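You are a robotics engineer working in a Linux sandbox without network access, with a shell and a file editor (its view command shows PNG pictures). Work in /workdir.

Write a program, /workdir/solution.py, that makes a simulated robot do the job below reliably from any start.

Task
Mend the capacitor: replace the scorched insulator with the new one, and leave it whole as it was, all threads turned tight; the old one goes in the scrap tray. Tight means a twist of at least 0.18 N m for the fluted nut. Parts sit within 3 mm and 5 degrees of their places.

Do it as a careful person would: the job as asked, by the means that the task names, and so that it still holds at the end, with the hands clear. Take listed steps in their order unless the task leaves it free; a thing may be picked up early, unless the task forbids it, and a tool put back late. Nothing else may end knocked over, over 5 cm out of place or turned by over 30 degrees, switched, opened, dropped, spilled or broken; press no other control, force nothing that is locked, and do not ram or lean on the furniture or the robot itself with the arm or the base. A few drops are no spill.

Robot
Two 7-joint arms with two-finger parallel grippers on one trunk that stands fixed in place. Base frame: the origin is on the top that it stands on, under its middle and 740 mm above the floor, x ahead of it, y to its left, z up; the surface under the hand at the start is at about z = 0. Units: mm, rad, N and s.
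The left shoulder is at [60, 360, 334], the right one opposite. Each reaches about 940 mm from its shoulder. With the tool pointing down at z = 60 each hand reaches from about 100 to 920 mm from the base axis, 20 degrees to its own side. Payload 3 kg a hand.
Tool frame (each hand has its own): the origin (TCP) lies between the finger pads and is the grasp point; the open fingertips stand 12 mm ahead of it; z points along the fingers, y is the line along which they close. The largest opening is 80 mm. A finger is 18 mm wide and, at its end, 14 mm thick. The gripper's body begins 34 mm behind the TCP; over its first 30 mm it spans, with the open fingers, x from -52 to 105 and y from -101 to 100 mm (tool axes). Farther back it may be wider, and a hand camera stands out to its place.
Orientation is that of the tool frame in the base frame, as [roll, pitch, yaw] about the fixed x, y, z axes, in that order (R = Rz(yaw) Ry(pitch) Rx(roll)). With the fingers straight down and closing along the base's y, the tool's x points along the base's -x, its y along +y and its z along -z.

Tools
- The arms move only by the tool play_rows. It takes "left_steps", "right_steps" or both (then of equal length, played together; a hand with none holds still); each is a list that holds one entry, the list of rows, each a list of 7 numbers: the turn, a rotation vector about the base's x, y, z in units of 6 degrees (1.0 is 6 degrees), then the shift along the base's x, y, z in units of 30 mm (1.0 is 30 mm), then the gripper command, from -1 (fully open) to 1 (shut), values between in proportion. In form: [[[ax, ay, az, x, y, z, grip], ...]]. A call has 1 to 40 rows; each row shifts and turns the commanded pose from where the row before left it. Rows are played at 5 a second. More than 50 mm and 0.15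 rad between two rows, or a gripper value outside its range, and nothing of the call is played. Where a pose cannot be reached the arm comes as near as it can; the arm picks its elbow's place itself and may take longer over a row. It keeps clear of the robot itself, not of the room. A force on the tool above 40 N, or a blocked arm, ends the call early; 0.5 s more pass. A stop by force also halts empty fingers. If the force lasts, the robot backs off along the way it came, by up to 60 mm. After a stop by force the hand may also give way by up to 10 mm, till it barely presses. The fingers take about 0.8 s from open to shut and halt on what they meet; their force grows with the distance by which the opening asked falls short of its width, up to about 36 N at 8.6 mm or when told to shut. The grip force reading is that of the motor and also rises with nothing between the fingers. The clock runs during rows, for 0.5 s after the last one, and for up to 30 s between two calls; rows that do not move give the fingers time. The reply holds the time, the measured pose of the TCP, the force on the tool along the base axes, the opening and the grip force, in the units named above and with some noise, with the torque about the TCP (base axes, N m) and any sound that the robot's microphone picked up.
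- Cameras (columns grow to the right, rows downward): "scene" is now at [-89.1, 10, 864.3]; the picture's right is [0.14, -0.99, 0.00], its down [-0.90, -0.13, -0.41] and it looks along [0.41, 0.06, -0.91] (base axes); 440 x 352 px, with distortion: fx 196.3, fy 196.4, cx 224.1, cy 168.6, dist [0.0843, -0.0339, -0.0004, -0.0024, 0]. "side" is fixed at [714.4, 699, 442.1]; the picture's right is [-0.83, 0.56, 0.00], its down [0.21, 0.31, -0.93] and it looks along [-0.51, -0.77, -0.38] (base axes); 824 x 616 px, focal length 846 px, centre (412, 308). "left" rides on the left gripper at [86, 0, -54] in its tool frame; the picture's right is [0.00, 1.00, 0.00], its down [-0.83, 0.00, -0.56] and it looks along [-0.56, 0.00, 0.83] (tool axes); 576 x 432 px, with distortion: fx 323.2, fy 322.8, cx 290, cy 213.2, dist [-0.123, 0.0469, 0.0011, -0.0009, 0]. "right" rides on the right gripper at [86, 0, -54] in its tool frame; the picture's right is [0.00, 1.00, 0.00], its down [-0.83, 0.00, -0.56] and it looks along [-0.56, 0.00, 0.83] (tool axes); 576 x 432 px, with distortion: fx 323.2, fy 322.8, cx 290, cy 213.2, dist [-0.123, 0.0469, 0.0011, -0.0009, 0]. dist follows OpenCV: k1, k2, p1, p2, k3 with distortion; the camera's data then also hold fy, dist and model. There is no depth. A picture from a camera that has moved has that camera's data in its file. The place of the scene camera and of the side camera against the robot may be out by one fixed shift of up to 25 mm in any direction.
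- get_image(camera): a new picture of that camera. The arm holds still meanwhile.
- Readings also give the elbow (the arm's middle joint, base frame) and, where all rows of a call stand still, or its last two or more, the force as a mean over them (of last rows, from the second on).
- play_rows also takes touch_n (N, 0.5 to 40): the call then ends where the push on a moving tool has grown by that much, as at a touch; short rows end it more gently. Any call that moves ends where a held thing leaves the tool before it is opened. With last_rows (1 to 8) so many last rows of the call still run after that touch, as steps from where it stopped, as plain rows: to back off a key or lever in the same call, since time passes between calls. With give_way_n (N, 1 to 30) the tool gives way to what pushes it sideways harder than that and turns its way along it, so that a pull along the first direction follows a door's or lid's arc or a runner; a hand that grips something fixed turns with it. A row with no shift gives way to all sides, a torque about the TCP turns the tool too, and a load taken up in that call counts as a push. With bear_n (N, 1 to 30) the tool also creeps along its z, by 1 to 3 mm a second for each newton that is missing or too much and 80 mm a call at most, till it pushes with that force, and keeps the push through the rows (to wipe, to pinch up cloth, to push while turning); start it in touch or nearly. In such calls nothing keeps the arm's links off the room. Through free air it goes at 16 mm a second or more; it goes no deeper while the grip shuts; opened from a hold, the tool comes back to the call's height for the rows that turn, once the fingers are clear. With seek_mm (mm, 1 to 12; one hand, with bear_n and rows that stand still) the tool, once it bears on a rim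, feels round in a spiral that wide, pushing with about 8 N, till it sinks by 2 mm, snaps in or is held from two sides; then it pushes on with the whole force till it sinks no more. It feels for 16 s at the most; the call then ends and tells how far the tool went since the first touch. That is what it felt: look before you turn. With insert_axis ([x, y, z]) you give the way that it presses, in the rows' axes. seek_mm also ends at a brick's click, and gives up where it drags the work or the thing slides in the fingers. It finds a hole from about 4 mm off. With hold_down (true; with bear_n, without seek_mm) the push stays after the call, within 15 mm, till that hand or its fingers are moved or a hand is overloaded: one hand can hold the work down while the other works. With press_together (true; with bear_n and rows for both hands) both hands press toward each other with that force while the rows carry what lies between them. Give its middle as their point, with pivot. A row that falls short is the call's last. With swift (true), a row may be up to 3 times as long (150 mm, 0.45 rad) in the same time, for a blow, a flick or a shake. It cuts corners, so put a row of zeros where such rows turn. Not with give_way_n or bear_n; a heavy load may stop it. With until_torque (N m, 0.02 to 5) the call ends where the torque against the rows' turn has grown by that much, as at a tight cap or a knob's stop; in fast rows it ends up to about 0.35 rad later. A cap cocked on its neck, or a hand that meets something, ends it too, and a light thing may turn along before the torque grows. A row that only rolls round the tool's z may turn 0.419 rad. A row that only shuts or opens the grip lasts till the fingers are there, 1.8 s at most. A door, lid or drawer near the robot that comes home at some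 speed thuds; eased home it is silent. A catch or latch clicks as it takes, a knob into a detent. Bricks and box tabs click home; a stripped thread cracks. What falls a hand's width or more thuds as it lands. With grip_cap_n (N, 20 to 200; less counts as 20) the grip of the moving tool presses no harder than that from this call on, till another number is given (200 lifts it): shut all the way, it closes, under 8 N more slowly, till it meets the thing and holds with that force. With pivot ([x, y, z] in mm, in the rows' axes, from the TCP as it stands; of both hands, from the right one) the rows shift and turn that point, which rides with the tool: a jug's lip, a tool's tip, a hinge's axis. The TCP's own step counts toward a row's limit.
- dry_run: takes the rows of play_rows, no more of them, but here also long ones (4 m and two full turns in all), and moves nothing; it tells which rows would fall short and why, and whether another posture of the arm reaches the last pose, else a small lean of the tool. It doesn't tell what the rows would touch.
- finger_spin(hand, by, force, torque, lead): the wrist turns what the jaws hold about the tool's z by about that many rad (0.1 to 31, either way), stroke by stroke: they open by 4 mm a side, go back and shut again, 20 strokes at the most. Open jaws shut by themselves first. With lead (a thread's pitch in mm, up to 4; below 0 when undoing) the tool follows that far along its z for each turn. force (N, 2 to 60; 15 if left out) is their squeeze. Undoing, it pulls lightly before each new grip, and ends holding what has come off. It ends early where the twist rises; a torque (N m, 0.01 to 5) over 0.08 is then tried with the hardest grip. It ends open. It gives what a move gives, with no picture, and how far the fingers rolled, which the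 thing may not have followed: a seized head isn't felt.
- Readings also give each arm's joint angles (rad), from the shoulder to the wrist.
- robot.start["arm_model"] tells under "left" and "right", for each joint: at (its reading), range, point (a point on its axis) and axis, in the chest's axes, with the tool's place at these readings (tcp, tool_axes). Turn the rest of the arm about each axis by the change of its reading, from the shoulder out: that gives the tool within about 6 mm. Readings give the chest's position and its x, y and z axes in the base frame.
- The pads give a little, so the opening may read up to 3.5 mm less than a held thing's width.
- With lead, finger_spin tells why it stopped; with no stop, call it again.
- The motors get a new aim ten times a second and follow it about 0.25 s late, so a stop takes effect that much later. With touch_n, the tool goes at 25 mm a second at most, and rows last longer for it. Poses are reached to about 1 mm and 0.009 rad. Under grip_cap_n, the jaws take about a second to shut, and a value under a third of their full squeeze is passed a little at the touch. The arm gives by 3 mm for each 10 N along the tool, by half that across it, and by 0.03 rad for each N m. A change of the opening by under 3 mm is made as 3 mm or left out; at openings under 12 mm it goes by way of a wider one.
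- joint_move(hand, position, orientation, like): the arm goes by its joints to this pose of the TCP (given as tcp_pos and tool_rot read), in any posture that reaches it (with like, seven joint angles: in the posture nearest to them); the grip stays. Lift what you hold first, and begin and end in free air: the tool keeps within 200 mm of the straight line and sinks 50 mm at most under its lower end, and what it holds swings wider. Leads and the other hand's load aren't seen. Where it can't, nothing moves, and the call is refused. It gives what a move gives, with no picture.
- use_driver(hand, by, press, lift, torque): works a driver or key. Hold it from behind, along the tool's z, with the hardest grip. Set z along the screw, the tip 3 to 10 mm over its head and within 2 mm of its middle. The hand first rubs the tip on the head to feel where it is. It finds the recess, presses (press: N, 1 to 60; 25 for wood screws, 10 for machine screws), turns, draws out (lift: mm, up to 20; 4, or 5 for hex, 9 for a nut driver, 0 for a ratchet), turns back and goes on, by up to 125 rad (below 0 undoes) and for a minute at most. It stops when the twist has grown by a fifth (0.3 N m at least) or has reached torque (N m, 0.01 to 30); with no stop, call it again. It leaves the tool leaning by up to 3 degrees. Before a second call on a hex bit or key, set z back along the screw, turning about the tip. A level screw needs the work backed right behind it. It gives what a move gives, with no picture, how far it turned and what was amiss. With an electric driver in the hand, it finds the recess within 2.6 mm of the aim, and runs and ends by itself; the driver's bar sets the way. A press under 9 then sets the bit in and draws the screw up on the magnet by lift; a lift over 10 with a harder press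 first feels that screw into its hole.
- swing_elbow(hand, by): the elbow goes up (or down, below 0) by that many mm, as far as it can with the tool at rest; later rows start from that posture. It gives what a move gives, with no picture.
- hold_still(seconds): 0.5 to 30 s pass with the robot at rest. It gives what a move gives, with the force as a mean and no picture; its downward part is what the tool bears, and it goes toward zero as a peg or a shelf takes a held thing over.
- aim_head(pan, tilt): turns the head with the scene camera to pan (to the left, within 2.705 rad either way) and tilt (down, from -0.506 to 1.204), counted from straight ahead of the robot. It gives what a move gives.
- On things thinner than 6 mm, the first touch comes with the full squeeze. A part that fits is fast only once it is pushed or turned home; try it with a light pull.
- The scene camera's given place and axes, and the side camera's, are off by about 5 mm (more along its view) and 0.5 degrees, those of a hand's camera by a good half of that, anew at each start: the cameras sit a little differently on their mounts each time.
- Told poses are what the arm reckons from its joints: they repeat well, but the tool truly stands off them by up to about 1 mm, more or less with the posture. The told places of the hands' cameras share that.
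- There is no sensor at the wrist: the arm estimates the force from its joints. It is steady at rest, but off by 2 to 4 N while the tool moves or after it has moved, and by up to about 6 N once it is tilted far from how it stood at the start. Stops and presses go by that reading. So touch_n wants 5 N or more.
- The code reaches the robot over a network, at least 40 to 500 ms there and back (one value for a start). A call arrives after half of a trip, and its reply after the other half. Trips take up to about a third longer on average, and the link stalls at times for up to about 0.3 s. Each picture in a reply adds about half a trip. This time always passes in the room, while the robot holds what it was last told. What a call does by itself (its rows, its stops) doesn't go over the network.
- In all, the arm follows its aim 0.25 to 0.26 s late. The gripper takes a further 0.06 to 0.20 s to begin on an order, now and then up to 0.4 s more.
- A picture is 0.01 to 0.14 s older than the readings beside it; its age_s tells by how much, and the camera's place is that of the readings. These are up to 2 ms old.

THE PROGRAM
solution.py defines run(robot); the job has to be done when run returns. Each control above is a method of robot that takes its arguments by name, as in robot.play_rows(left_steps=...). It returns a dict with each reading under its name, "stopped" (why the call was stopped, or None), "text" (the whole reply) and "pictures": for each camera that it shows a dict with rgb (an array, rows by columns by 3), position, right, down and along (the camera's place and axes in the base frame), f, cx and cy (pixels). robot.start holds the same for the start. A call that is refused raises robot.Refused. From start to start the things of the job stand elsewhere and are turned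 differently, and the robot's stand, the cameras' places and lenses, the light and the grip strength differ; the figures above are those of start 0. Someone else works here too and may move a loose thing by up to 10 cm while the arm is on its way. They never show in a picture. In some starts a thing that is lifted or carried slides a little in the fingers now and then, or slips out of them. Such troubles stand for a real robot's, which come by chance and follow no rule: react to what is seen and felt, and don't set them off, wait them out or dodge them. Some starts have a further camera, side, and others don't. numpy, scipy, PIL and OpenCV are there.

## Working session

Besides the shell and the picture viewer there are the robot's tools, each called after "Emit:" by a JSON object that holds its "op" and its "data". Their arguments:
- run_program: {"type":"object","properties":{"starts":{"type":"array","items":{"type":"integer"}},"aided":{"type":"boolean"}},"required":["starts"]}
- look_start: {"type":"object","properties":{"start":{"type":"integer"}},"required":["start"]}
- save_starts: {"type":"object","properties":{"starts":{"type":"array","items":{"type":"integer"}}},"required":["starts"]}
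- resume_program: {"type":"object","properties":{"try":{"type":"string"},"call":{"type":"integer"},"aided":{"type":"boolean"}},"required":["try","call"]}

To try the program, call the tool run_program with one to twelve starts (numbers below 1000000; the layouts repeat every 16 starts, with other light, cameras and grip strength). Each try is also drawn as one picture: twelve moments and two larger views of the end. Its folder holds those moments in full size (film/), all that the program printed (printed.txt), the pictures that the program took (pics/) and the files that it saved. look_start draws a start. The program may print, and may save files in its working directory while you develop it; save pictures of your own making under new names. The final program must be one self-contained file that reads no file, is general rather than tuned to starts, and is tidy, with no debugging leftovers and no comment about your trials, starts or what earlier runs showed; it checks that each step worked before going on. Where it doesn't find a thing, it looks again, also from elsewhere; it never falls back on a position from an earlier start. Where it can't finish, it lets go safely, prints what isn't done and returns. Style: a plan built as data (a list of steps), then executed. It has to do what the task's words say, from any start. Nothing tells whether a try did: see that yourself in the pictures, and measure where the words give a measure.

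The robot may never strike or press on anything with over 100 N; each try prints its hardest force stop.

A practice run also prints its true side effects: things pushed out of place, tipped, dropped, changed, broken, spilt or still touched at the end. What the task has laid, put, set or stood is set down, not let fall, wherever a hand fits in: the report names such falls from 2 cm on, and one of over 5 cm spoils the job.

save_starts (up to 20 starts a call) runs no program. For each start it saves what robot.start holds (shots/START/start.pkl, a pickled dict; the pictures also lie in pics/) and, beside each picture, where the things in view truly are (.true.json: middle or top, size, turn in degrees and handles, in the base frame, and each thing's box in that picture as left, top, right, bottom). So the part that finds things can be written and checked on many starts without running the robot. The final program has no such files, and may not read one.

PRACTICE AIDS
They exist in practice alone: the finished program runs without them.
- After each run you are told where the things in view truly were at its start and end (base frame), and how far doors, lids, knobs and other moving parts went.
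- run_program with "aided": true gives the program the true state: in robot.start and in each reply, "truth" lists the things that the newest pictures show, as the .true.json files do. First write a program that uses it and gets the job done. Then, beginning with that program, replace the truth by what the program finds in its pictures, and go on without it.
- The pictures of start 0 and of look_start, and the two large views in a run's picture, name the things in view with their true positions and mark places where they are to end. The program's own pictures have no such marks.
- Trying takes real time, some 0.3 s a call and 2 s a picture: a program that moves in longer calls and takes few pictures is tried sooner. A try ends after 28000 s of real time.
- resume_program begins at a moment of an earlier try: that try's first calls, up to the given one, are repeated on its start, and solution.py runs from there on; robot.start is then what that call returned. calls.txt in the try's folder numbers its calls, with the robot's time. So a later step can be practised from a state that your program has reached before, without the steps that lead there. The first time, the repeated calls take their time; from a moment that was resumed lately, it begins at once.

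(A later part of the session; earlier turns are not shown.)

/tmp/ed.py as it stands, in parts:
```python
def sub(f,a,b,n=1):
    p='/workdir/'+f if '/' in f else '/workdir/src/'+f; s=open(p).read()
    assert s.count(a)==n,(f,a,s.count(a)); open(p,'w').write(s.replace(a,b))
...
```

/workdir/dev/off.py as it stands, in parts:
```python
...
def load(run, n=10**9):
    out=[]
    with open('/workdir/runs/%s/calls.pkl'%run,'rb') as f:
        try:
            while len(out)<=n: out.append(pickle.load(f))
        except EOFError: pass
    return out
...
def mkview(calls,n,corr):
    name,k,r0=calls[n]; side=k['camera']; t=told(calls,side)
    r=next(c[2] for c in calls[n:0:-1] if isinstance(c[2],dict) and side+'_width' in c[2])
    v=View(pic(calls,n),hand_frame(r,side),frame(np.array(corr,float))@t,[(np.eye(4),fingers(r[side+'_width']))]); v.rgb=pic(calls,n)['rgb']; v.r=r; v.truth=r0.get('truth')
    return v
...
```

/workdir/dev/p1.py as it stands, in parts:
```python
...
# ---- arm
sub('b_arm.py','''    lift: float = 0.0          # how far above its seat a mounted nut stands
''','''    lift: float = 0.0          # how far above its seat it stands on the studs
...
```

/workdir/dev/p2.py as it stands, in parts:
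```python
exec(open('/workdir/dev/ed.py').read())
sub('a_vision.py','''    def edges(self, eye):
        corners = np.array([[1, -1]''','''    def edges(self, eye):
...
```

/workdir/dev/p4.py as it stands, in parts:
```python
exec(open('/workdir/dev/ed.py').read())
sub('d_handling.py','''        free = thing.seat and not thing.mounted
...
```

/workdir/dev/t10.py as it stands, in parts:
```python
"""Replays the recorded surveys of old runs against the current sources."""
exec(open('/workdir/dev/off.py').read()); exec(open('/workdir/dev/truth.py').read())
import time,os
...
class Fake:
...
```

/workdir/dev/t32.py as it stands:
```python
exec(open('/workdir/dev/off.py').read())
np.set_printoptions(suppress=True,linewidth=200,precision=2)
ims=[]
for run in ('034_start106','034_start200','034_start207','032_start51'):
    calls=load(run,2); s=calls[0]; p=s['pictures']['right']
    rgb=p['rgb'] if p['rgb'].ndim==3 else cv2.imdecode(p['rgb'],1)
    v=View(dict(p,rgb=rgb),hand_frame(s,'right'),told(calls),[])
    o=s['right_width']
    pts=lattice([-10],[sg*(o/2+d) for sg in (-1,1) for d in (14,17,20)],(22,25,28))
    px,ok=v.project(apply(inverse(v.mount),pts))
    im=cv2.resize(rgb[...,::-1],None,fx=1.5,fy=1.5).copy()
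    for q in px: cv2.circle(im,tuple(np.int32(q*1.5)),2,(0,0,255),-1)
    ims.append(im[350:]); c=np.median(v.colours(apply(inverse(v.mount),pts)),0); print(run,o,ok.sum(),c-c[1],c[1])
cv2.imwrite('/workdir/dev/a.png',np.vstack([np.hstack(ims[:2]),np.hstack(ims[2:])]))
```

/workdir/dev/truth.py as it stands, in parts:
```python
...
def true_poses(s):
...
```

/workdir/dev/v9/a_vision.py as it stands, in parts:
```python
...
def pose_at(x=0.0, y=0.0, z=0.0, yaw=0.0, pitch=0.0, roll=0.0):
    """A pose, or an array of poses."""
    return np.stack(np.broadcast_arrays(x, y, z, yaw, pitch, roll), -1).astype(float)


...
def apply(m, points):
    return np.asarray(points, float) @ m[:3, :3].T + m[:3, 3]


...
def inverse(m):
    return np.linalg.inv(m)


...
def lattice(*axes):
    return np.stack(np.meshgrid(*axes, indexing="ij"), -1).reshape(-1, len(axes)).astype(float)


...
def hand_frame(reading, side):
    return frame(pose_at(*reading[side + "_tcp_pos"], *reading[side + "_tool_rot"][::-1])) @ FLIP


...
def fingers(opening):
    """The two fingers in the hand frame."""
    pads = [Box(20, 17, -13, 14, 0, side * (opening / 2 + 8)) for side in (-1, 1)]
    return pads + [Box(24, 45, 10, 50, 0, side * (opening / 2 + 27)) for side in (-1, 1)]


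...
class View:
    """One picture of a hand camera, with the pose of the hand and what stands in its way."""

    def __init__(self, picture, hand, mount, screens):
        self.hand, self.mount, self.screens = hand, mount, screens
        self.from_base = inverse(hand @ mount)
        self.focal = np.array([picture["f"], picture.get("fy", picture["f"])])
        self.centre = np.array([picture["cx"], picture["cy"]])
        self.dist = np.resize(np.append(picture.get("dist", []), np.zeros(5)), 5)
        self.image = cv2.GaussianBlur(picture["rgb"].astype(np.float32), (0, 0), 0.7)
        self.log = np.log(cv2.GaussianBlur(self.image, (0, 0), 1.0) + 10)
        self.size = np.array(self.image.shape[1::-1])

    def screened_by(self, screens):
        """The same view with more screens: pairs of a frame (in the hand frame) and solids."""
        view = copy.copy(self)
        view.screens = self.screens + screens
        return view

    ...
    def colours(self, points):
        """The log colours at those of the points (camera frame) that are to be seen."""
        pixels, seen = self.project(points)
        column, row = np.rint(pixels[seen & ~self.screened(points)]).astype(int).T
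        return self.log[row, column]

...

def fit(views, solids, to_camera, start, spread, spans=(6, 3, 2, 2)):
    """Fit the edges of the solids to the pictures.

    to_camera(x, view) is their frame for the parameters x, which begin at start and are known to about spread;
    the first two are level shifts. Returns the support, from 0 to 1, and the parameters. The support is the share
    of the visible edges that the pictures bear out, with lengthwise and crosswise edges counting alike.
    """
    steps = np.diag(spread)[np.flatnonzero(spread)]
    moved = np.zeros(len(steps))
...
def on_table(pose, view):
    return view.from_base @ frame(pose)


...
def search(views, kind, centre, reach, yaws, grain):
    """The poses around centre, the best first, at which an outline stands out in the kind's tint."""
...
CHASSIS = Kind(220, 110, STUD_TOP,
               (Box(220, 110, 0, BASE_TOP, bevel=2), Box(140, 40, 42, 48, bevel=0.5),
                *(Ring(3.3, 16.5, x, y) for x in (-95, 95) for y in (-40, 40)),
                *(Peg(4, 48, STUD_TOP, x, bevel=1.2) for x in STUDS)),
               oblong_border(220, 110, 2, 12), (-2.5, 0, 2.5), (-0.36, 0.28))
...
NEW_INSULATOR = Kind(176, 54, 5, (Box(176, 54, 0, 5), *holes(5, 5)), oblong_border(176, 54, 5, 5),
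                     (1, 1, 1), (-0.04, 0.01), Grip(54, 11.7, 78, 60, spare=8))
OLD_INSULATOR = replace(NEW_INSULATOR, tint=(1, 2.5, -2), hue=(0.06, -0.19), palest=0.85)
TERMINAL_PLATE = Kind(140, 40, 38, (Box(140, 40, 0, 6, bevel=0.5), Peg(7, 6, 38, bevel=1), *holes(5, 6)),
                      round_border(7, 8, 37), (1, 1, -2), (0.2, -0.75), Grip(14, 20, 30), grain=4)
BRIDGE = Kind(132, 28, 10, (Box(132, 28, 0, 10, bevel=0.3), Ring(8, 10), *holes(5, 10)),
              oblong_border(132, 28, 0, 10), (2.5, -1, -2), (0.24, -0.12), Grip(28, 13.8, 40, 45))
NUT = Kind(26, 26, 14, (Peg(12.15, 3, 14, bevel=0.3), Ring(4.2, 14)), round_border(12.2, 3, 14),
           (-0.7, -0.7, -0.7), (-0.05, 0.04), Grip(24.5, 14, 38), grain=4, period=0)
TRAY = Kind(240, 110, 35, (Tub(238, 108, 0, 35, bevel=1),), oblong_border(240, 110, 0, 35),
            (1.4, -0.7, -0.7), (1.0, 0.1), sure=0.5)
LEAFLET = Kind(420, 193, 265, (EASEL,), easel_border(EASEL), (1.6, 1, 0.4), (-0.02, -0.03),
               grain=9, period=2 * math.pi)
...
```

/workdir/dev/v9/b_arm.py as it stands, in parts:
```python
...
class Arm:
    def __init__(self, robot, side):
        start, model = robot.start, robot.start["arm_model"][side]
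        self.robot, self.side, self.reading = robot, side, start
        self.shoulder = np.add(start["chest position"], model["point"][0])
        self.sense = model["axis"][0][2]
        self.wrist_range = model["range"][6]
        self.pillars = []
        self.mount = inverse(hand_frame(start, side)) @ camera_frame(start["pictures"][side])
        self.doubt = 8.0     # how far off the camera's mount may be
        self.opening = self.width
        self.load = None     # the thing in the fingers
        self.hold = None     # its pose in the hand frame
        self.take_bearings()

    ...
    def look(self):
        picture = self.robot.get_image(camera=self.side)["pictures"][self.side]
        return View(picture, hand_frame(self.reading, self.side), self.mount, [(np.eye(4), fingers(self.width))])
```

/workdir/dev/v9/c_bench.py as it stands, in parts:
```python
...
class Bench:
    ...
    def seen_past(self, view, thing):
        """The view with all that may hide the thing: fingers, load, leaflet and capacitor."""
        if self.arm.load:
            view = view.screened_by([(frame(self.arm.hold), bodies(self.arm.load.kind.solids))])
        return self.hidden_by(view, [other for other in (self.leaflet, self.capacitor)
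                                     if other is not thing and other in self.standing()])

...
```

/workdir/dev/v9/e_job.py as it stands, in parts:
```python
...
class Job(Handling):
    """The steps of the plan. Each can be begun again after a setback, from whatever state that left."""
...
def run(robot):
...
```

View /workdir/dev/a.png

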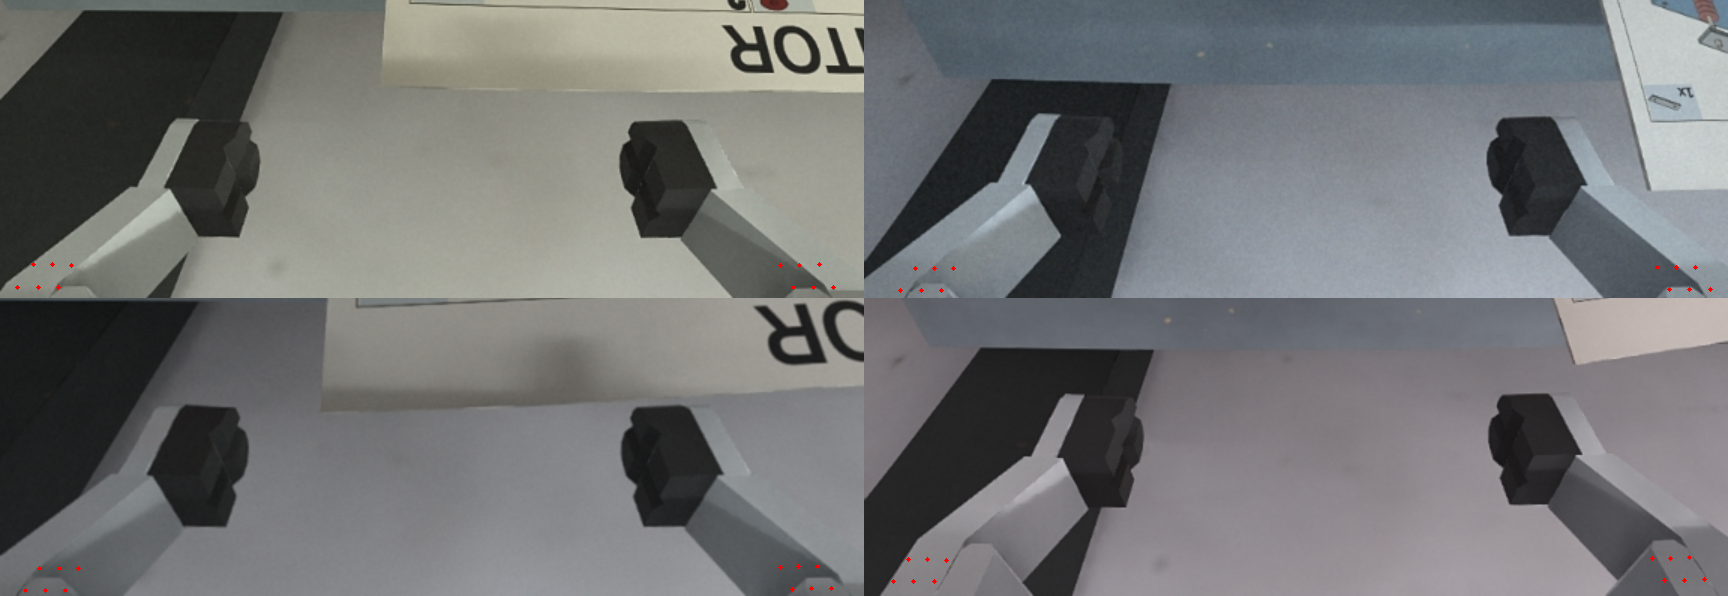

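```bash
cd /workdir && sed -i 's/for d in (14,17,20)\],(22,25,28))/for d in (8,11,14)],(15,18,21))/' dev/t32.py && python3 dev/t32.py; cat dev/ed.py; cat src/d_handling.py
```

```text
034_start106 80.1 18 [-0.03  0.   -0.07] 4.9726
034_start200 80.0 18 [-0.05  0.    0.02] 4.956724
034_start207 80.0 18 [-0.03  0.    0.01] 4.6566515
032_start51 80.1 18 [0.01 0.   0.05] 4.6905317
def sub(f,a,b,n=1):
    p='/workdir/'+f if '/' in f else '/workdir/src/'+f; s=open(p).read()
    assert s.count(a)==n,(f,a,s.count(a)); open(p,'w').write(s.replace(a,b))
def between(f,a,b,new):
    p='/workdir/'+f if '/' in f else '/workdir/src/'+f; s=open(p).read()
    assert s.count(a)==1,(f,a,s.count(a)); i=s.index(a); j=s.index(b,i+1) if b else len(s)
    open(p,'w').write(s[:i]+new+s[j:])
# ---------------------------------------------------------------- handling

LEANS = (0.0, -0.2, 0.25, 0.5)   # how the hand may lean about the line along which its jaws close
LOWEST_OVER_STUD = STUD_TOP - 32   # for the TCP, where the gripper's body is over a stud


def on_edge(thing):
    return not thing.mounted and abs(math.sin(thing.pose[5])) > 0.6


class Handling(Bench):
    """Picking parts up, setting them down and turning nuts."""

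    # picking up

    def overhangs(self, thing):
        """Whether the fingers can reach down past the thing's underside."""
        return self.resting_pose(thing)[2] > BASE_TOP and not thing.fell

    def grasps(self, thing):
        """The places at which the hand could take the thing, and how awkward each is."""
        grip, pose = thing.kind.grip, self.resting_pose(thing)
        free = bool(thing.seat) and not thing.mounted
        play = grip.play or 5 * (free and thing.kind is NUT)
        slide, lean = lattice(ticks(-play, play, 5), LEANS if free else [0]).T
        height = grip.height - grip.spare * self.overhangs(thing) + tip_depth(lean) - tip_depth(0)
        ways = wound_ways(pose, math.pi if grip.play else 0.05)
        places = compose(ways[:, None], pose_at(slide, 0, height, 0, lean)).reshape(-1, 6)
        costs = np.tile((3 if grip.play else 20) * np.abs(slide) + 60 * (lean != 0) + 200 * np.abs(lean), len(ways))
        costs += 25 * np.abs(np.sin(places[:, 3] - pose[3])) * bool(thing.kind.period)
        costs += math.inf if on_edge(thing) else 0.0
        costs += TOO_AWKWARD * self.doubtful(spread_out(places, fingertips(grip.opening))).any(-1)
        own = (thing, self.capacitor) if thing.mounted else (thing,)
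        points = np.vstack([hand_underside(grip.opening), fingertips(grip.width - 10)])
        return places, costs + self.awkwardness(places, points, own)

    def home_in(self, thing, grasp):
        """Come down over the grasp, correcting it from pictures. Returns it, or None if the thing has moved."""
        arm, offset = self.arm, relative(self.resting_pose(thing), grasp)
        self.come_clear()
        arm.set_jaws(thing.kind.grip.opening)
        self.travel(grasp + 95 * UP)
        for above in (95, 40):
            if arm.goal[2] > grasp[2] + above + 1:
                with self.trying(grasp):
                    arm.follow(at_height(grasp, arm.goal[2]))
                    if arm.feel(grasp[2] + above) and arm.feel(grasp[2] + above, pace=2):
                        raise Setback(f"the hand met something above the {thing.name}")
            if not self.sight(self.capacitor if thing.mounted else thing, arm.look()):
                return None
            grasp = compose(self.resting_pose(thing), offset)
        return grasp

    def approach(self, thing, grasps=None):
        """Bring the open fingers round the thing."""
        arm, grasps = self.arm, grasps or self.grasps
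        for _ in range(5):
            if not np.isfinite(grasps(thing)[1]).any():
                self.hunt(self.capacitor if thing.mounted else thing)
            grasp = self.home_in(thing, self.choose(*grasps(thing), f"grip the {thing.name}"))
            if grasp is None:
                continue
            with self.trying(grasp):
                arm.settle(grasp + 40 * UP)
                arm.feel(grasp[2] + 6)
                for _ in range(2):
                    if not arm.feel(grasp[2], pace=2) or arm.goal[2] < grasp[2] + 2:
                        return
                raise Setback(f"the fingers met something on their way round the {thing.name}")
        raise Setback(f"the {thing.name} was not where the pictures had shown it")

    def slides(self, part):
        """Shifts that nothing bars for a part on the table, and how awkward it is to get it there and take it."""
        pose, heights = part.pose, self.heights(2, [part])
        underside = spread_out(pose, footprint(part.kind, -5))
        ways = 2 if on_edge(part) else 4 if part.kind.period else 12
        for angle in pose[3] + math.pi / 2 + np.arange(ways) * 2 * math.pi / ways:
            shifts = pose_at(*np.outer(heading(angle), np.arange(5, 205, 5)))
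            swept = underside + shifts[:, None, :3]
            under = cell_values(heights, swept).max(1)
            toil = np.cumsum(1 + 20 * self.doubtful(swept).mean(1))
            for k in np.flatnonzero(np.maximum.accumulate(under) < underside[:, 2].max() + 6)[3::4]:
                there = pose + shifts[k] if under[k] > 0 else at_height(pose * LEVEL + shifts[k], 0.0)
                cost = self.grasps(replace(part, pose=there))[1].min()
                yield shifts[k], cost + toil[k]
                if cost < 20:
                    break

    def push_places(self, part, shift):
        """The places from which the shut fingers could push the part by the shift, and how awkward each is.

        A part that stands on its edge is pushed high up, so that it lies down.
        """
        way = pose_at(*part.pose[:2], 0, math.atan2(shift[1], shift[0]))
        underside = spread_out(part.pose, footprint(part.kind))
        ahead = seen_from(way, underside)[:, 0]
        rim = underside[ahead < ahead.min() + 3, 2].mean() + 0.55 * part.kind.solids[0].top
        asides = (-12, 0, 12) if part.kind.period else (-4, 0, 4)
        aside, turn, lean = lattice(asides, np.arange(-24, 25) * math.pi / 8, LEANS).T
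        places = compose(way, pose_at(ahead.min() - 22, aside, 0, turn, lean))
        paths = np.linspace(places, places + 1.1 * shift, 12, axis=1)
        places[:, 2] = self.floor(paths, hand_underside(0), 4, [part], ground=(rim - 1) * on_edge(part)).max(1)
        costs = 2 * np.abs(aside) + 60 * np.abs(np.sin(2 * turn)) + 100 * np.abs(lean) + 3 * places[:, 2]
        costs += 100 * self.doubtful(spread_out(places, fingertips(0))).any(-1)
        costs += sum(self.awkwardness(end, hand_underside(0), [part]) for end in (places, places + shift)) / 2
        return places, np.where(places[:, 2] - tip_depth(lean) < rim, costs, np.inf)

    def nudge(self, part):
        """Push a part that is hard to take toward where that is easier. Returns False if there is no call for it."""
        arm, present = self.arm, self.grasps(part)[1].min()
        if present < TOO_AWKWARD or part.mounted or spread_out(part.pose, footprint(part.kind))[:, 2].min() > 18:
            return False
        options = [(cost + self.push_places(part, shift)[1].min() / 2, shift) for shift, cost in self.slides(part)
                   if cost < present]
        cost, shift = min(options, key=lambda option: option[0], default=(math.inf, None))
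        if not cost < present:
            return False
        place = self.choose(*self.push_places(part, shift), f"push the {part.name} free")
        self.come_clear()
        arm.set_jaws(0.0)
        self.travel(place + 30 * UP)
        arm.settle(place + 25 * UP)
        if arm.bear_down(place[2] - 1):
            arm.ease_off()
        shift = shift * min(1 + 10 / np.linalg.norm(shift), 110 / np.linalg.norm(shift))
        start = arm.goal
        part.lost = part.fell = True
        arm.push(shift)
        part.pose = part.pose + (arm.goal - start) * [1, 1, 0, 0, 0, 0]
        self.come_clear()
        arm.set_jaws(80.0)
        self.track_down(part)
        return True

    def pick(self, part):
        arm = self.arm
        for _ in range(4):
            if not self.nudge(part):
                break
        self.approach(part)
        if part.kind.grip.spare and not self.overhangs(part):
            arm.touch_down(arm.goal[2])
            arm.ease_off()
        arm.shut_on(part)
        self.lift_off(part)

    def lift_off(self, part):
        """Lift the gripped part clear of the studs or of what it lay on."""
        arm, was_mounted, low = self.arm, part.mounted, self.arm.goal[2]
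        part.pose = self.resting_pose(part)
        arm.take_up(part)
        if was_mounted and part.tilt:
            arm.play(paced([arm.goal, arm.places_for(compose(arm.goal, arm.hold) * LEVEL)], 2, 0.02))
        part.tilt = 0.0
        clear = low + (self.capacitor.pose[2] + STUD_TOP + 10 - part.pose[2] if was_mounted else 25)
        if arm.feel(clear, pace=4, force=12):
            arm.feel(arm.goal[2] - 3, pace=2)
            if arm.feel(clear, pace=2, force=14):
                arm.feel(low, pace=2)
                arm.let_go()
                part.mounted = was_mounted
                raise Setback(f"the {part.name} would not come away")
        part.lift = 0.0

    def sits_well(self):
        """Whether the load is held level, by its middle and deep enough."""
        kind, clear = self.arm.load.kind, self.check_hold(self.arm.look())
        x, _, z, _, pitch, roll = self.arm.hold
        return (clear and abs(x) < (36 if kind.grip.play else 4) and max(abs(pitch), abs(roll)) < 0.07
                and max(2 - kind.height, -24) < z + tip_depth(0) < 14)

    def fetch(self, part):
        """Get the part into the hand, level and by its middle, if need be by way of the table."""
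        for _ in range(4):
            lay_aslant = abs(self.pose_of(part)[5]) > 0.1 and part.fell
            if not self.arm.load:
                self.pick(part)
            if self.sits_well() and not lay_aslant:
                return
            self.lay_aside(part)
        raise Setback(f"the {part.name} would not sit well in the fingers")

    # setting down

    def berths(self, part):
        """The poses on bare table at which the hand can lay and take the part, and how awkward each is."""
        def jaws(kind):
            return Box(22, kind.grip.opening + 28, 0, 1)

        kind, free = part.kind, self.bare & np.isinf(self.heights(6, [part]))
        for other in self.things.values():
            if other is not part and other.berth is not None:
                free &= np.isinf(relief(other.berth, other.kind, [*other.kind.solids, jaws(other.kind)], 4))
        room = cv2.distanceTransform(free.astype(np.uint8), cv2.DIST_L2, 5) * 4
        x, y = CELLS[::3, ::3][room[::3, ::3] > kind.width / 2 + 6].T
        yaws = self.arm.azimuth(pose_at(x, y)) + np.arange(-4, 12)[:, None] * math.pi / 8
        poses = pose_at(x, y, 0, yaws).reshape(-1, 6)
        needed = np.vstack([footprint(kind), lattice((-11, 11), np.array([-0.5, 0.5]) * jaws(kind).width, [0])])
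        elbow_room = cell_values(room, spread_out(poses, needed)).min(-1)
        poses, elbow_room = poses[elbow_room > 5], elbow_room[elbow_room > 5]
        clearance = self.arm.clearance(poses + kind.grip.height * UP, rise=110)
        costs = (0.15 * distance(poses, self.capacitor.pose) + 3 * np.abs(poses[:, 3] - self.work_yaw)
                 + 2 * np.maximum(24 - elbow_room, 0) + 0.6 * np.maximum(80 - clearance, 0)
                 + 0.6 * np.maximum(150 - gap_to(self.leaflet, poses), 0))
        poses, costs = poses[costs.argsort()[:1500]], np.sort(costs)[:1500]
        return poses, costs + self.awkwardness(poses + kind.grip.height * UP, hand_underside(kind.grip.opening), [part])

    def set_down(self, place, level, gap=14.0):
        """Lower the load at the place onto the level, and let go. Returns False if it met something else."""
        arm, part = self.arm, self.arm.load
        self.travel(place + 30 * UP)
        self.check_hold(arm.look())
        if arm.touch_down(arm.lowered_to(level, place)[2]) > 5:
            return False
        arm.ease_off(1.8)
        arm.let_go(gap)
        part.pose[2] = level
        self.rise(arm.goal[2] + 40)
        return True

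    def lay_aside(self, part):
        """Set the held part down on bare table, where the hand can take it again."""
        arm = self.arm
        for _ in range(4):
            poses, costs = self.berths(part)
            places = arm.lowered_to(0.0, arm.places_for(poses + math.pi * round(arm.hold[3] / math.pi) * TURN))
            place = self.choose(places, costs + self.awkwardness(places, arm.underside()), f"lay the {part.name} aside")
            if self.set_down(place, 0.0):
                part.berth = part.pose
                return
            self.bare &= distance(CELLS, place) > part.kind.length / 2 + 30
        raise Setback(f"the {part.name} met something wherever it was to be laid")

    def aim_at(self, thing, options):
        """Choose among the places that options() offers at the thing, after a look at it from beside the load."""
        purpose = f"bring the {self.arm.load.name} to the {thing.name}"
        for _ in range(4):
            if not np.isfinite(options()[1]).any():
                self.hunt(thing)
            if self.sight(thing, self.look_at(thing.pose, 150, self.choose(*options(), purpose)[3], aside=105)):
                return self.choose(*options(), purpose)
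        raise Setback(f"the {thing.name} was not where the pictures had shown it")

    def tray_places(self):
        """The places at which the hand could lay its load into the tray, and how awkward each is."""
        arm, ways, slides = self.arm, wound_ways(self.tray.pose, math.pi), ticks(-22, 22, 4)
        places = arm.lowered_to(TRAY_FLOOR, arm.places_for(compose(ways[:, None], pose_at(slides)).reshape(-1, 6)))
        return places, np.tile(np.abs(slides), len(ways)) + self.awkwardness(places, arm.underside(), [self.tray])

    def seat_places(self):
        """The places at which the hand could seat its load, and how awkward each is."""
        arm, period = self.arm, self.arm.load.kind.period
        seats = wound_ways(self.seat_of(arm.load), period or 0.05)
        places, reversed_ = arm.places_for(seats), np.abs(wrap(seats[:, 3] - self.capacitor.pose[3])) * bool(period)
        return places, 12 * reversed_ + self.awkwardness(places, arm.underside(), [self.capacitor], rise=60)

    def lower_onto_studs(self, part):
        """Thread the held part onto the studs and lower it as far as it goes."""
        arm, is_nut = self.arm, part.kind is NUT
        turn = compose(self.aim_at(self.capacitor, self.seat_places), arm.hold)[3] - self.capacitor.pose[3]

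        def over_seat(height):
            return arm.places_for(self.seat_of(part) + height * UP + turn * TURN)

        studs = STUD_TOP - part.seat[1]
        self.travel(over_seat(studs + 15))
        view = arm.look()
        if not self.check_hold(view):
            raise Setback(f"the {part.name} has shifted in the fingers")
        if is_nut and not self.sight(self.capacitor, view):
            raise Setback("the capacitor has moved")
        arm.settle(over_seat(studs + 7))
        if arm.bear_down(over_seat(studs - 8)[2]) and arm.place[2] > over_seat(studs - 5)[2]:
            arm.seek()
        if arm.place[2] > over_seat(studs - 5)[2]:
            raise Setback(f"the {part.name} did not find the studs")
        rest = over_seat((THREAD_LENGTH + 1) * is_nut)[2]
        if abs(arm.hold[0]) > 18 and rest < LOWEST_OVER_STUD:
            rest = LOWEST_OVER_STUD
            arm.bear_down(rest)
        else:
            arm.touch_down(rest)
        if arm.place[2] > rest + 4:
            raise Setback(f"the {part.name} stuck {arm.place[2] - rest:.0f} mm above its seat")

    # nuts

    def sweeps(self, nut, chassis=None, margin=0.0):
        """The unbroken runs of places through which the hand can roll on the nut."""
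        places = wound_ways(self.seat_of(nut, chassis) + NUT.grip.height * UP, 0.05)
        able = self.arm.clearance(places, rise=10) > margin
        able &= self.floor(places, hand_underside(NUT.grip.opening), 10, [self.capacitor]) < places[:, 2]
        return [places[first:last] for first, last in np.flatnonzero(np.diff([0, *able, 0])).reshape(-1, 2)]

    def turning_grasps(self, nut):
        """Like the grasps, but the more awkward the less the hand can roll from there."""
        places, costs = self.grasps(nut)
        span = np.zeros(len(places))
        for run in self.sweeps(nut):
            span[(places[:, 3] > run[0, 3] - 0.01) & (places[:, 3] < run[-1, 3] + 0.01)] = np.ptp(run[:, 3])
        return places, costs + 100 / (span + 0.1)

    def stroke_range(self, nut):
        """With the fingers round the nut: the least and the most yaw that the hand can roll to."""
        arm, ends = self.arm, []
        run = min(self.sweeps(nut), key=lambda run: np.abs(run[:, 3] - arm.goal[3]).min(), default=[arm.goal])
        for end in (run[0][3], run[-1][3]):
            way = np.linspace(arm.goal, pose_at(*arm.goal[:3], end), 38)
            ends.append(way[max(arm.rows_in_reach(way) - 1, 0), 3])
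        spare = 0.1 + 0.05 * (ends[1] - ends[0])
        low, high = ends[0] + spare, ends[1] - spare
        if high - low < 0.4:
            raise Setback(f"the hand has no room to turn the {nut.name}")
        return low, min(high, low + 4.4)

    def measure_lift(self, nut):
        """With the open fingers round the nut: see how far above its seat it stands."""
        view, capacitor = self.arm.look(), self.capacitor
        support, pose = fit([view], self.shape(capacitor), on_table, capacitor.pose, pose_at(2, 2, 0.5, 0.02))
        if support < 0.35 or distance(pose, capacitor.pose) > 5:
            raise Setback("the capacitor has moved")
        capacitor.pose = pose
        self.pinpoint_studs([view])
        seat = self.seat_of(nut)
        view = view.screened_by([(inverse(view.hand) @ frame(seat), [Peg(2.9, 0, STUD_TOP - nut.seat[1])])])
        starts = [seat + lift * UP for lift in (nut.lift, 0, 2, 4, 6, 8)]
        support, pose = best_fits([view], NUT.solids, on_table, starts, pose_at(0.05, 0.05, 2))[0]
        if support < 0.35:
            self.miss(nut)
        nut.lift = float(np.clip(pose[2] - seat[2], 0, THREAD_LENGTH + 1))

    def reach_round(self, nut, yaw):
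        """Roll the open fingers about the nut to the yaw, and centre them on it."""
        self.arm.roll(yaw)
        self.arm.settle(pose_at(*self.pose_of(nut)[:3], yaw) + NUT.grip.height * UP, within=0.8)

    def stroke(self, nut, start, end, press=0.0):
        """Grip the nut at the yaw start and turn it to end, following its thread."""
        arm = self.arm
        self.reach_round(nut, start)
        arm.shut_on(nut)
        lift = float(np.clip(nut.lift + (end - start) * PITCH / (2 * math.pi), 0, THREAD_LENGTH + 0.5))
        if press:
            arm.play([arm.goal - press * UP])
        arm.roll(end, np.clip(lift - nut.lift, -0.2 * abs(end - start), 0.2 * abs(end - start)))
        nut.lift = lift

    def unscrew(self, nut):
        """Turn the nut off its stud and lift it away."""
        arm = self.arm
        self.approach(nut, self.turning_grasps)
        low, high = self.stroke_range(nut)
        self.measure_lift(nut)
        unseen = 0.0
        for _ in range(math.ceil(20 * math.pi / (high - low))):
            self.stroke(nut, low, high)
            if nut.lift > THREAD_LENGTH - 1:
                place, z = arm.goal, arm.place[2]
                if not arm.feel(place[2] + 6, pace=1, force=6.5) and arm.place[2] > z + 4:
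                    nut.lift += arm.place[2] - z
                    return self.lift_off(nut)
                arm.play(paced([arm.goal, place], 2, 1))
            arm.set_jaws(NUT.grip.opening - 2)
            unseen += high - low
            if unseen > 8:
                unseen = 0.0
                self.measure_lift(nut)
        raise Setback(f"the {nut.name} did not come off its stud")

    def run_down(self, nut, low, high):
        """With the fingers round the nut: turn it down its thread till it is nearly home."""
        for _ in range(12):
            self.measure_lift(nut)
            if nut.lift < 0.8:
                return
            turn = min((nut.lift - 0.4) / PITCH * 2 * math.pi, 2 * 4.4)
            strokes = math.ceil(turn / (high - low) - 0.01)
            for _ in range(strokes):
                self.stroke(nut, high, high - turn / strokes, press=1.0 if nut.lift > THREAD_LENGTH - 1.5 else 0.0)
                self.arm.set_jaws(NUT.grip.opening - 2)
        raise Setback(f"the {nut.name} did not run down its thread")
```

View /workdir/dev/a.png

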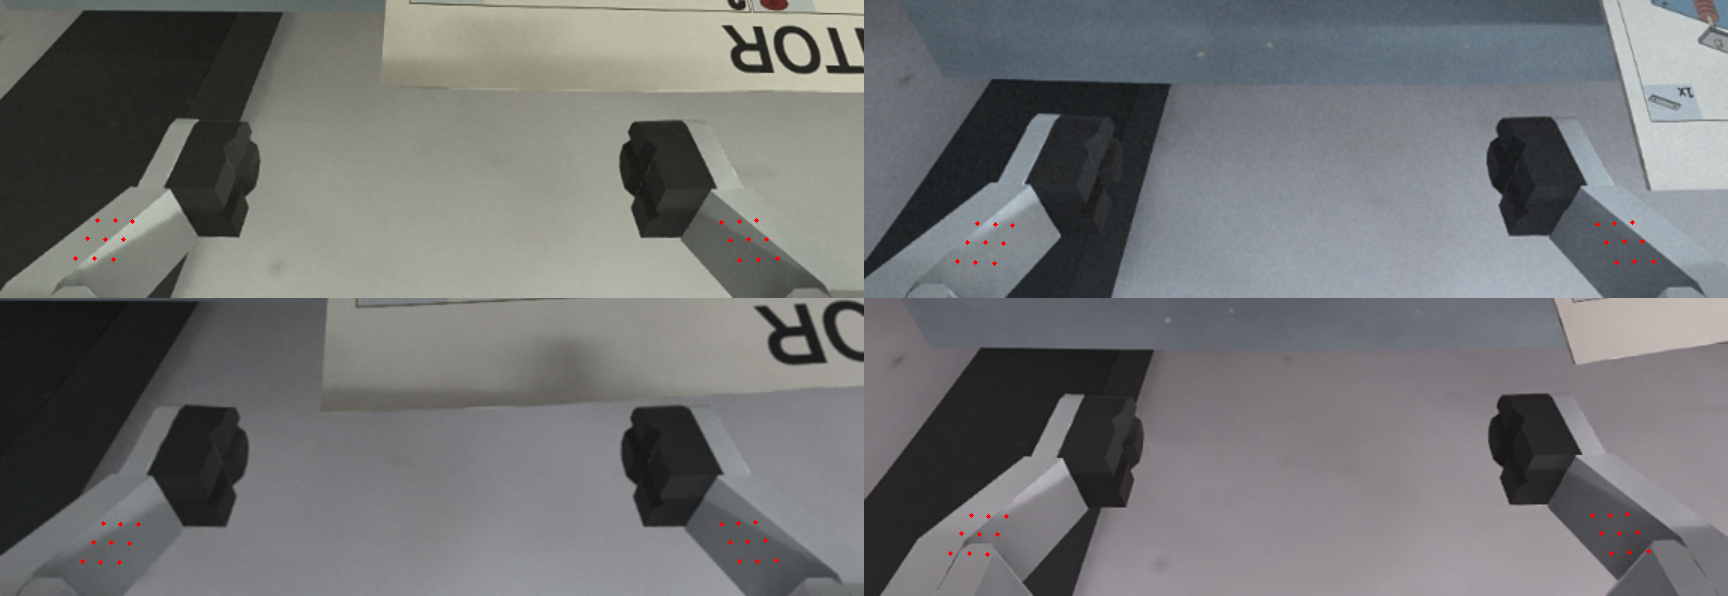

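```bash
cd /workdir && cat src/e_job.py; cat dev/mock.py | head -90
```

```text
# ---------------------------------------------------------------- the steps

class Job(Handling):
    """The steps of the plan. Each can be begun again after a setback, from whatever state that left."""

    home = None   # where the capacitor stood, if it had to be shifted

    def get_ready(self):
        """Raise both hands and park the left one, with its shoulder turned away from the work."""
        for arm in (self.arm, self.idle_arm):
            arm.follow(at_height(arm.goal * LEVEL, max(arm.goal[2], 380)))
        spot = arm.shoulder[:2] + PARKING_RADIUS * heading(PARKING_AZIMUTH)
        arm.follow(*arm.curve(arm.goal, pose_at(*spot, PARKING_HEIGHT, PARKING_AZIMUTH)))
        arm.straighten(tolerance=0.15)
        self.arm.pillars = pillars_about(arm)

    def look_closely(self, thing):
        """Measure a thing's pose from nearby, from two sides."""
        yaw = self.arm.goal[3] + self.twist
        if not self.recognise(thing, [self.look_at(thing.pose, 230, yaw + turn, ahead=45) for turn in (0.0, 1.5)]):
            self.hunt(thing)

    def elbow_room(self, chassis):
        """How far the hand could roll on either nut of a capacitor at this pose, if it can handle the plates there."""
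        costs = self.awkwardness(wound_ways(chassis + 60 * UP, math.pi), hand_underside(80), [self.capacitor])
        return min(max((np.ptp(run[:, 3]) for run in self.sweeps(nut, chassis, margin=12)), default=0)
                   for nut in self.things.values() if nut.kind is NUT) if costs.min() < 30 else 0.0

    def shift_capacitor(self, pose):
        """Slide the whole capacitor to the pose, taking some of its weight."""
        def grasps_for_both_ends(capacitor):
            places, costs = self.grasps(capacitor)
            there = compose(pose + math.pi * round((capacitor.pose[3] - pose[3]) / math.pi) * TURN,
                            relative(capacitor.pose, places))
            return places, costs + self.awkwardness(there, hand_underside(40), [capacitor], rise=50)

        arm, capacitor = self.arm, self.capacitor
        for grip in CAPACITOR_GRIPS:
            capacitor.kind = replace(CHASSIS, grip=grip)
            if grasps_for_both_ends(capacitor)[1].min() < 40:
                break
        self.approach(capacitor, grasps_for_both_ends)
        arm.shut_on(capacitor)
        arm.take_up(capacitor)
        self.bare |= np.isfinite(relief(capacitor.pose, CHASSIS, CHASSIS.solids, 10))
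        start, goal = arm.goal, at_height(arm.places_for(pose) * LEVEL, arm.goal[2])
        goal[3] = start[3] + wrap(goal[3] - start[3], math.pi)
        arm.play(paced([start, start + 4 * UP, goal + 4 * UP], 3, 0.02))
        arm.ease_off()
        arm.let_go()
        self.sight(capacitor, self.look_at(capacitor.pose, 170, arm.goal[3], ahead=35))

    def work_site(self):
        """The nearest pose on free table that leaves the hand enough room to work on the capacitor."""
        here = self.capacitor.pose
        free = self.bare | np.isfinite(relief(here, CHASSIS, CHASSIS.solids, 25))
        free &= np.isinf(self.heights(12, [self.capacitor]))
        shifts = sorted(lattice(ticks(-156, 156, 12), ticks(-156, 156, 12)), key=np.linalg.norm)
        sites = [here + pose_at(*shift) for shift in shifts if np.linalg.norm(shift) < 160 and cell_values(
            free, spread_out(np.linspace(here, here + pose_at(*shift), 4), footprint(CHASSIS, 4))).all()]
        for enough in (4.4, 2.2, 1.0):
            for site in [here, *sites]:
                if self.elbow_room(site) > (enough / 2 + 0.5 if site is here else enough):
                    return site
        raise Setback("there is no room to work on the capacitor")

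    def make_room(self, capacitor):
        """Shift the capacitor a little, if it stands too near the robot for the hand."""
        site = self.work_site()
        if distance(site, capacitor.pose) > 1:
            self.home = capacitor.pose if self.home is None else self.home
            self.shift_capacitor(site)
            if distance(site, capacitor.pose) > 12:
                raise Setback("the capacitor did not get to where it was to stand")
        ways = wound_ways(capacitor.pose + 60 * UP, math.pi)
        costs = self.awkwardness(ways, hand_underside(80), [capacitor])
        self.work_yaw = ways[(costs + 10 * np.abs(ways[:, 3] - self.arm.azimuth(ways) - 0.8)).argmin(), 3]

    def keep_room_for(self, *parts):
        """Choose a berth on the table for each of the parts that will need one, in this order."""
        for part in parts:
            if part.mounted or self.grasps(part)[1].min() > 45:
                poses, costs = self.berths(part)
                part.berth = poses[costs.argmin()] if np.isfinite(costs).any() else None
                if part.berth is None and part.mounted:
                    self.survey()
                    raise Setback(f"there is no room for the {part.name} on the table")

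    def take_off(self, part):
        """Take the part off the capacitor and lay it aside."""
        if part.mounted and part.kind is NUT and not part.fell:
            self.unscrew(part)
        elif not self.arm.load:
            self.pick(part)
        self.check_hold(self.arm.look())
        self.lay_aside(part)

    def lies_in_tray(self, part):
        return gap_to(self.tray, spread_out(part.pose, footprint(part.kind))).max() < 0 and part.pose[2] < 12

    def scrap(self, part):
        """Take the part off the capacitor and lay it in the scrap tray."""
        arm = self.arm
        if part.mounted or arm.load or not self.lies_in_tray(part):
            self.fetch(part)
            if not self.set_down(self.aim_at(self.tray, self.tray_places), TRAY_FLOOR, gap=7):
                raise Setback(f"the {part.name} met something on its way into the tray")
        self.sight(self.tray, self.look_at(self.tray.pose, 180, arm.goal[3] + self.twist))
        self.sight(part, arm.look())
        if not self.lies_in_tray(part):
            raise Setback(f"the {part.name} is not to be seen in the tray")

    def put_on(self, part):
        """Put the part on the studs."""
        arm, is_nut = self.arm, part.kind is NUT
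        if not part.mounted or part.fell:
            self.fetch(part)
            self.lower_onto_studs(part)
            arm.let_go()
            part.mounted, part.lift, part.berth = True, (THREAD_LENGTH + 1) * is_nut, None
        if not is_nut:
            self.rise(150)
            view = arm.look()
            if not self.sight(self.capacitor, view):
                raise Setback("the capacitor has moved")
            if not self.in_place(part, view):
                self.miss(part)

    def screw_tight(self, nut):
        """Run the nut down and turn it till the twist rises, give it a firm turn more, and try the twist again."""
        arm, rises = self.arm, [False]
        self.put_on(nut)
        self.approach(nut, self.turning_grasps)
        low, high = self.stroke_range(nut)
        self.run_down(nut, low, high)
        for torque in (0.3,) * 5 + (0.25,) * 4 + (0.21,) * 3:
            self.reach_round(nut, high)
            rolled = arm.spin(min(high - low, 2.0), torque)
            self.measure_lift(nut)
            rises.append(rolled is not None and nut.lift < 0.9)
            if rises[-1]:
                if rolled < 0.5 and (rises[-2] or sum(rises) > 2):
                    nut.lift = 0.0
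                    return
                self.stroke(nut, high, high - 0.4)
                arm.set_jaws(NUT.grip.opening)
        raise Setback(f"the {nut.name} did not come tight")

    def put_back(self, capacitor):
        """Slide the capacitor back to where it stood, if it was shifted by more than a little."""
        if self.home is not None and distance(capacitor.pose, self.home) > 25:
            self.shift_capacitor(self.home)
            if distance(capacitor.pose, self.home) > 25:
                raise Setback("the capacitor is not back where it stood")

    def inspect(self, capacitor):
        """See that every part sits in its place."""
        view = self.look_at(capacitor.pose, 170, self.work_yaw, ahead=35)
        if not self.sight(capacitor, view):
            raise Setback("the capacitor has moved")
        astray = [part.name for part in self.mounted() if not self.in_place(part, view)]
        if astray:
            raise Setback("not seen in its place: " + ", ".join(astray))

    def withdraw(self):
        self.travel(at_height(self.arm.in_the_open(self.arm.goal * LEVEL), 330))

    def recover(self):
        """After a setback: open empty fingers, come up out of the things, and find what has fallen."""
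        arm = self.arm
        self.twist = wrap(self.twist + 0.31, 0.8)
        if arm.load is self.capacitor:
            arm.ease_off()
            arm.let_go()
        if not arm.load and arm.opening < arm.width - 5:
            arm.set_jaws(arm.width + 12)
        self.come_clear()
        for thing in self.things.values():
            if thing.lost:
                (self.hunt if thing is self.capacitor else self.track_down)(thing)

    def put_down(self):
        """Lay the load aside; where there is no room for that, set it on whatever is under the hand."""
        if self.arm.load:
            try:
                self.lay_aside(self.arm.load)
            finally:
                if self.arm.load:
                    self.arm.touch_down(-self.arm.hold[2])
                    self.arm.let_go()

    def give_up(self):
        """Put down what is held, and leave the hands clear."""
        for ending in (self.recover, self.put_down, self.withdraw):
            try:
                ending()
            except (Setback, self.robot.Refused) as trouble:
                print(f"While letting go: {trouble}")


PLAN = [
    (Job.get_ready,),
    (Job.survey, "leaflet", "capacitor"),
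    (Job.calibrate, "capacitor"),
    (Job.survey, "leaflet", "capacitor", "scrap tray", "new insulator"),
    (Job.look_closely, "scrap tray"),
    (Job.make_room, "capacitor"),
    (Job.keep_room_for, "terminal plate", "clamp bridge", "new insulator", "first nut", "second nut"),
    (Job.take_off, "first nut"),
    (Job.take_off, "second nut"),
    (Job.take_off, "clamp bridge"),
    (Job.take_off, "terminal plate"),
    (Job.scrap, "scorched insulator"),
    (Job.put_on, "new insulator"),
    (Job.put_on, "terminal plate"),
    (Job.put_on, "clamp bridge"),
    (Job.put_on, "first nut"),
    (Job.screw_tight, "first nut"),
    (Job.put_on, "second nut"),
    (Job.screw_tight, "second nut"),
    (Job.put_back, "capacitor"),
    (Job.inspect, "capacitor"),
    (Job.withdraw,),
]
GOES = 8


def title(step):
    return " ".join([step[0].__name__.replace("_", " "), ", ".join(step[1:])]).strip()


def carry_out(job, step):
    """Have up to GOES goes at a step. Returns whether it worked."""
    action, *names = step
    job.dead_ends.clear()
    for go in range(GOES):
        try:
            if go:
                job.recover()
            action(job, *(job.things[name] for name in names))
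            return True
        except (Setback, job.robot.Refused) as trouble:
            print(f"{title(step)}: {trouble}")
    return False


def run(robot):
    job = Job(robot)
    for number, step in enumerate(PLAN):
        if not carry_out(job, step):
            job.give_up()
            print("Not done: " + "; ".join(title(left) for left in PLAN[number:]))
            return
    print("The capacitor is mended and the scorched insulator lies in the scrap tray.")
"""Runs the whole plan on a kinematic mock robot with stubbed vision, to catch plain errors."""
exec(open('/workdir/dev/t13.py').read().split("def f(p)")[0])
import traceback
class Mock:
    class Refused(Exception): pass
    def __init__(s,start):
        s.start=start; s.r={k:v for k,v in start.items() if k!='pictures'}; s.n=0; s.rows=0; s.minclear=1e9
        s.yaw={}
        for side in ('left','right'): s.yaw[side]=Arm(s,side).place[3]
    def dry_run(s,**k): s.n+=1; return dict(text='')
    def play_rows(s,**k):
        s.n+=1
        for side in ('left','right'):
            if side+'_steps' not in k: continue
            arm=s.job.arm if side=='right' else s.job.idle_arm
            rows=np.array(k[side+'_steps'][0]); assert 1<=len(rows)<=40 and np.isfinite(rows).all()
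            s.rows+=len(rows)
            H=hand_frame(s.r,side)
            for r in rows:
                t=np.linalg.norm(r[:3])*math.radians(6); roll=np.abs(r[:2]).max()<0.02
                if np.linalg.norm(r[3:6])*30>50 or t>(0.419 if roll else 0.15): raise RuntimeError('row too long %s'%r)
                H[:3,:3]=Rotation.from_rotvec(r[:3]*6,degrees=True).as_matrix()@H[:3,:3]; H[:3,3]+=r[3:6]*30
                p=pose_from(H,s.yaw[side]); s.yaw[side]=p[3]
                if side=='right' and s.job.bare is not None: 
                    c=arm.clearance(p); s.minclear=min(s.minclear,c)
                    if c<0: print('  clear %.0f'%c,np.round(p,1),arm.load and (arm.load.name,np.round(arm.hold,1)),[f.name for f in traceback.extract_stack()][-8:-2])
            s.r=dict(s.r); s.r[side+'_tcp_pos']=list(H[:3,3]); s.r[side+'_tool_rot']=list(pose_from(H@FLIP)[:2:-1])
            s.r[side+'_joint angles']=[arm.sense*arm.azimuth(H[:3,3])]+[0]*5+[arm.sense*(arm.azimuth(H[:3,3])-s.yaw[side])]
            w=(1-rows[-1,6])*40
            if w<1 and side=='right':
                w=arm.load.kind.grip.width if arm.load else min((t for t in s.job.things.values() if t.kind.grip and t.kind.grip.opening-9<s.r['right_width']<t.kind.grip.opening+3 or t.kind is NUT),key=lambda t:np.linalg.norm(s.job.pose_of(t)[:3]+[0,0,t.kind.grip.height]-H[:3,3])).kind.grip.width
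            s.r[side+'_width']=w
        return dict(s.r,stopped=None,text='')
    def finger_spin(s,**k): s.r=dict(s.r,right_width=32); return dict(s.r,stopped=None,text='fingers rolled: 0.2 rose to the torque')
    def get_image(s,camera): s.n+=1; return dict(pictures={camera:s.start['pictures'][camera]})
def mock(s):
    known=bench(s); m=Mock(known.robot.start); job=m.job=Job(m)
    def recognise(thing,views,reach=130):
        if thing.pose is None: thing.pose=known.things[thing.name].pose.copy()
        thing.lost=False; return True
    job.recognise=recognise; job.check_hold=lambda v: True; job.in_place=lambda p,v: True
    job.look_closely=lambda t: None
    job.measure_lift=lambda nut: None
    def cal(j,t): job.arm.doubt=1.0; [job.look_at(t.pose,z,turn,ahead=35) for z,turn in ((260, 0.0), (180, 1.5), (150, 3.0), (180, -1.5), (140, 0.0))]
    def td(z): job.arm.feel(z); return 0.0
    job.arm.touch_down=td
    globals()['bare_table']=lambda *a: known.bare
    t0=time.time()
    try:
        for st in PLAN:
            if st[0] is Job.calibrate: cal(job,job.capacitor); continue
            if not carry_out(job,st): job.give_up(); return '%d FAILED %s'%(s,title(st))
    except Exception: return '%d %s'%(s,traceback.format_exc()[-700:])
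    return '%d ok calls %d rows %d minclear %.0f cpu %.0f'%(s,m.n,m.rows,m.minclear,time.time()-t0)
if __name__=='__main__':
    from multiprocessing import Pool
    with Pool(2) as P:
        for o in P.imap(mock,[int(a) for a in sys.argv[1:]] or range(16)): print(o,flush=True)
```

```bash
cd /workdir && cat > /tmp/e.py <<'EOF'
exec(open('/workdir/dev/ed.py').read())
sub('a_vision.py','''    """One picture of a hand camera, with the pose of the hand and what stands in its way."""

    def __init__(self, picture, hand, mount, screens):''','''    """One picture of a hand camera, with the pose of the hand, what stands in its way and its colour cast."""

    def __init__(self, picture, hand, mount, screens=(), cast=0.0):''')
sub('a_vision.py','''self.log = np.log(cv2.GaussianBlur(self.image, (0, 0), 1.0) + 10)''','''self.log = np.log(cv2.GaussianBlur(self.image, (0, 0), 1.0) + 10) - cast''')
sub('a_vision.py','''        view.screens = self.screens + screens''','''        view.screens = [*self.screens, *screens]''')
sub('a_vision.py','''def fit(views, solids, to_camera,''','''def colour_cast(view, opening):
    """The log colour, against its green, that light and camera give to the grey of the fingers."""
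    spots = lattice([-10], [side * (opening / 2 + out) for side in (-1, 1) for out in (8, 11, 14)], (15, 18, 21))
    grey = np.median(view.colours(apply(inverse(view.mount), spots)), 0)
    return grey - grey[1]


def fit(views, solids, to_camera,''')
sub('b_arm.py','''        self.opening = self.width
''','''        self.opening = self.width
        self.cast = colour_cast(View(start["pictures"][side], hand_frame(start, side), self.mount), self.width)
''')
sub('b_arm.py','''        return View(picture, hand_frame(self.reading, self.side), self.mount, [(np.eye(4), fingers(self.width))])''',
'''        screens = [(np.eye(4), fingers(self.width))]
        return View(picture, hand_frame(self.reading, self.side), self.mount, screens, self.cast)''')
sub('dev/off.py',"""[(np.eye(4),fingers(r[side+'_width']))]);""","""[(np.eye(4),fingers(r[side+'_width']))],colour_cast(View(calls[0]['pictures'][side],np.eye(4),t),calls[0][side+'_width']));""")
EOF
python3 /tmp/e.py && cat > dev/t33.py <<'EOF'
"""White-balanced hues of all kinds at their true poses."""
exec(open('/workdir/dev/t10.py').read().split("if __name__")[0])
K={'capacitor chassis':CHASSIS,'scrap tray':TRAY,'leaflet':LEAFLET,'new insulator':NEW_INSULATOR,'scorched insulator':OLD_INSULATOR,'terminal plate':TERMINAL_PLATE,'clamp bridge':BRIDGE,'fluted nut':NUT}
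def one(run):
    try: calls=load(run)
    except Exception as e: return []
    log=open(f'/workdir/runs/{run}/log.txt').read()
    m=re.search(r'\n *(\d+) .*-> None [\d.]+\[([^\]]*)\].* cam ',log)
    if not m: return []
    corr=[float(v) for v in m.group(2).split()][-6:]
    s=int(run.split('start')[1])%16; T0={k:pose_at(*v) for k,v in true_poses(s).items()}
    job=Job(Fake(calls[0])); job.leaflet.pose=T0.get('leaflet')
    out=[]
    for n in range(1,len(calls)):
        if calls[n][0]!='get_image' or not isinstance(calls[n][2],dict): continue
        TT=calls[n][2].get('truth') or []
        v=mkview(calls,n,corr)
        if v.r['right_width']<60 and v.r['right_finger_force']>10: continue
        cap=[t for t in TT if t['name']=='capacitor chassis']
        job.capacitor.pose=pose_at(*cap[0]['centre'][:2],0,math.radians(cap[0]['yaw'])) if cap else None
        for t in TT:
            k=K.get(t['name'])
            if k is None or (t.get('tilt') or 0)>5: continue
            c=t.get('centre',t.get('top')); z=c[2]-t['size'][2]/(2 if 'centre' in t else 1)
            if z>30: continue
            if abs(z)<3: z=0
            pose=pose_at(*c[:2],z,math.radians(t['yaw']))
            vv=job.seen_past(v,job.capacitor if k is CHASSIS else job.leaflet if k is LEAFLET else None)
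            rim=np.column_stack([k.border[:,:2]-4*k.border[:,2:4],k.border[:,5]])
            c=vv.colours(apply(on_table(pose,vv),rim))
            if len(c)<0.6*len(rim): continue
            r,g,b=np.median(c,0)
            out.append((run,n,t['name'],r-g,b-g,g,v.hand[2,3]))
    return out
if __name__=='__main__':
    from multiprocessing import Pool
    runs=[p.split('/')[-2] for p in sorted(glob.glob('/workdir/runs/0[23]*/calls.pkl')) if p.split('/')[-2][:3] in ('028','029','032','034')]
    with Pool(2) as P: R=sum(P.map(one,runs,1),[])
    pickle.dump(R,open('/workdir/dev/hues.pkl','wb')); print(len(R))
EOF
OMP_NUM_THREADS=1 timeout 570 python3 dev/t33.py
```

```text
6245
```

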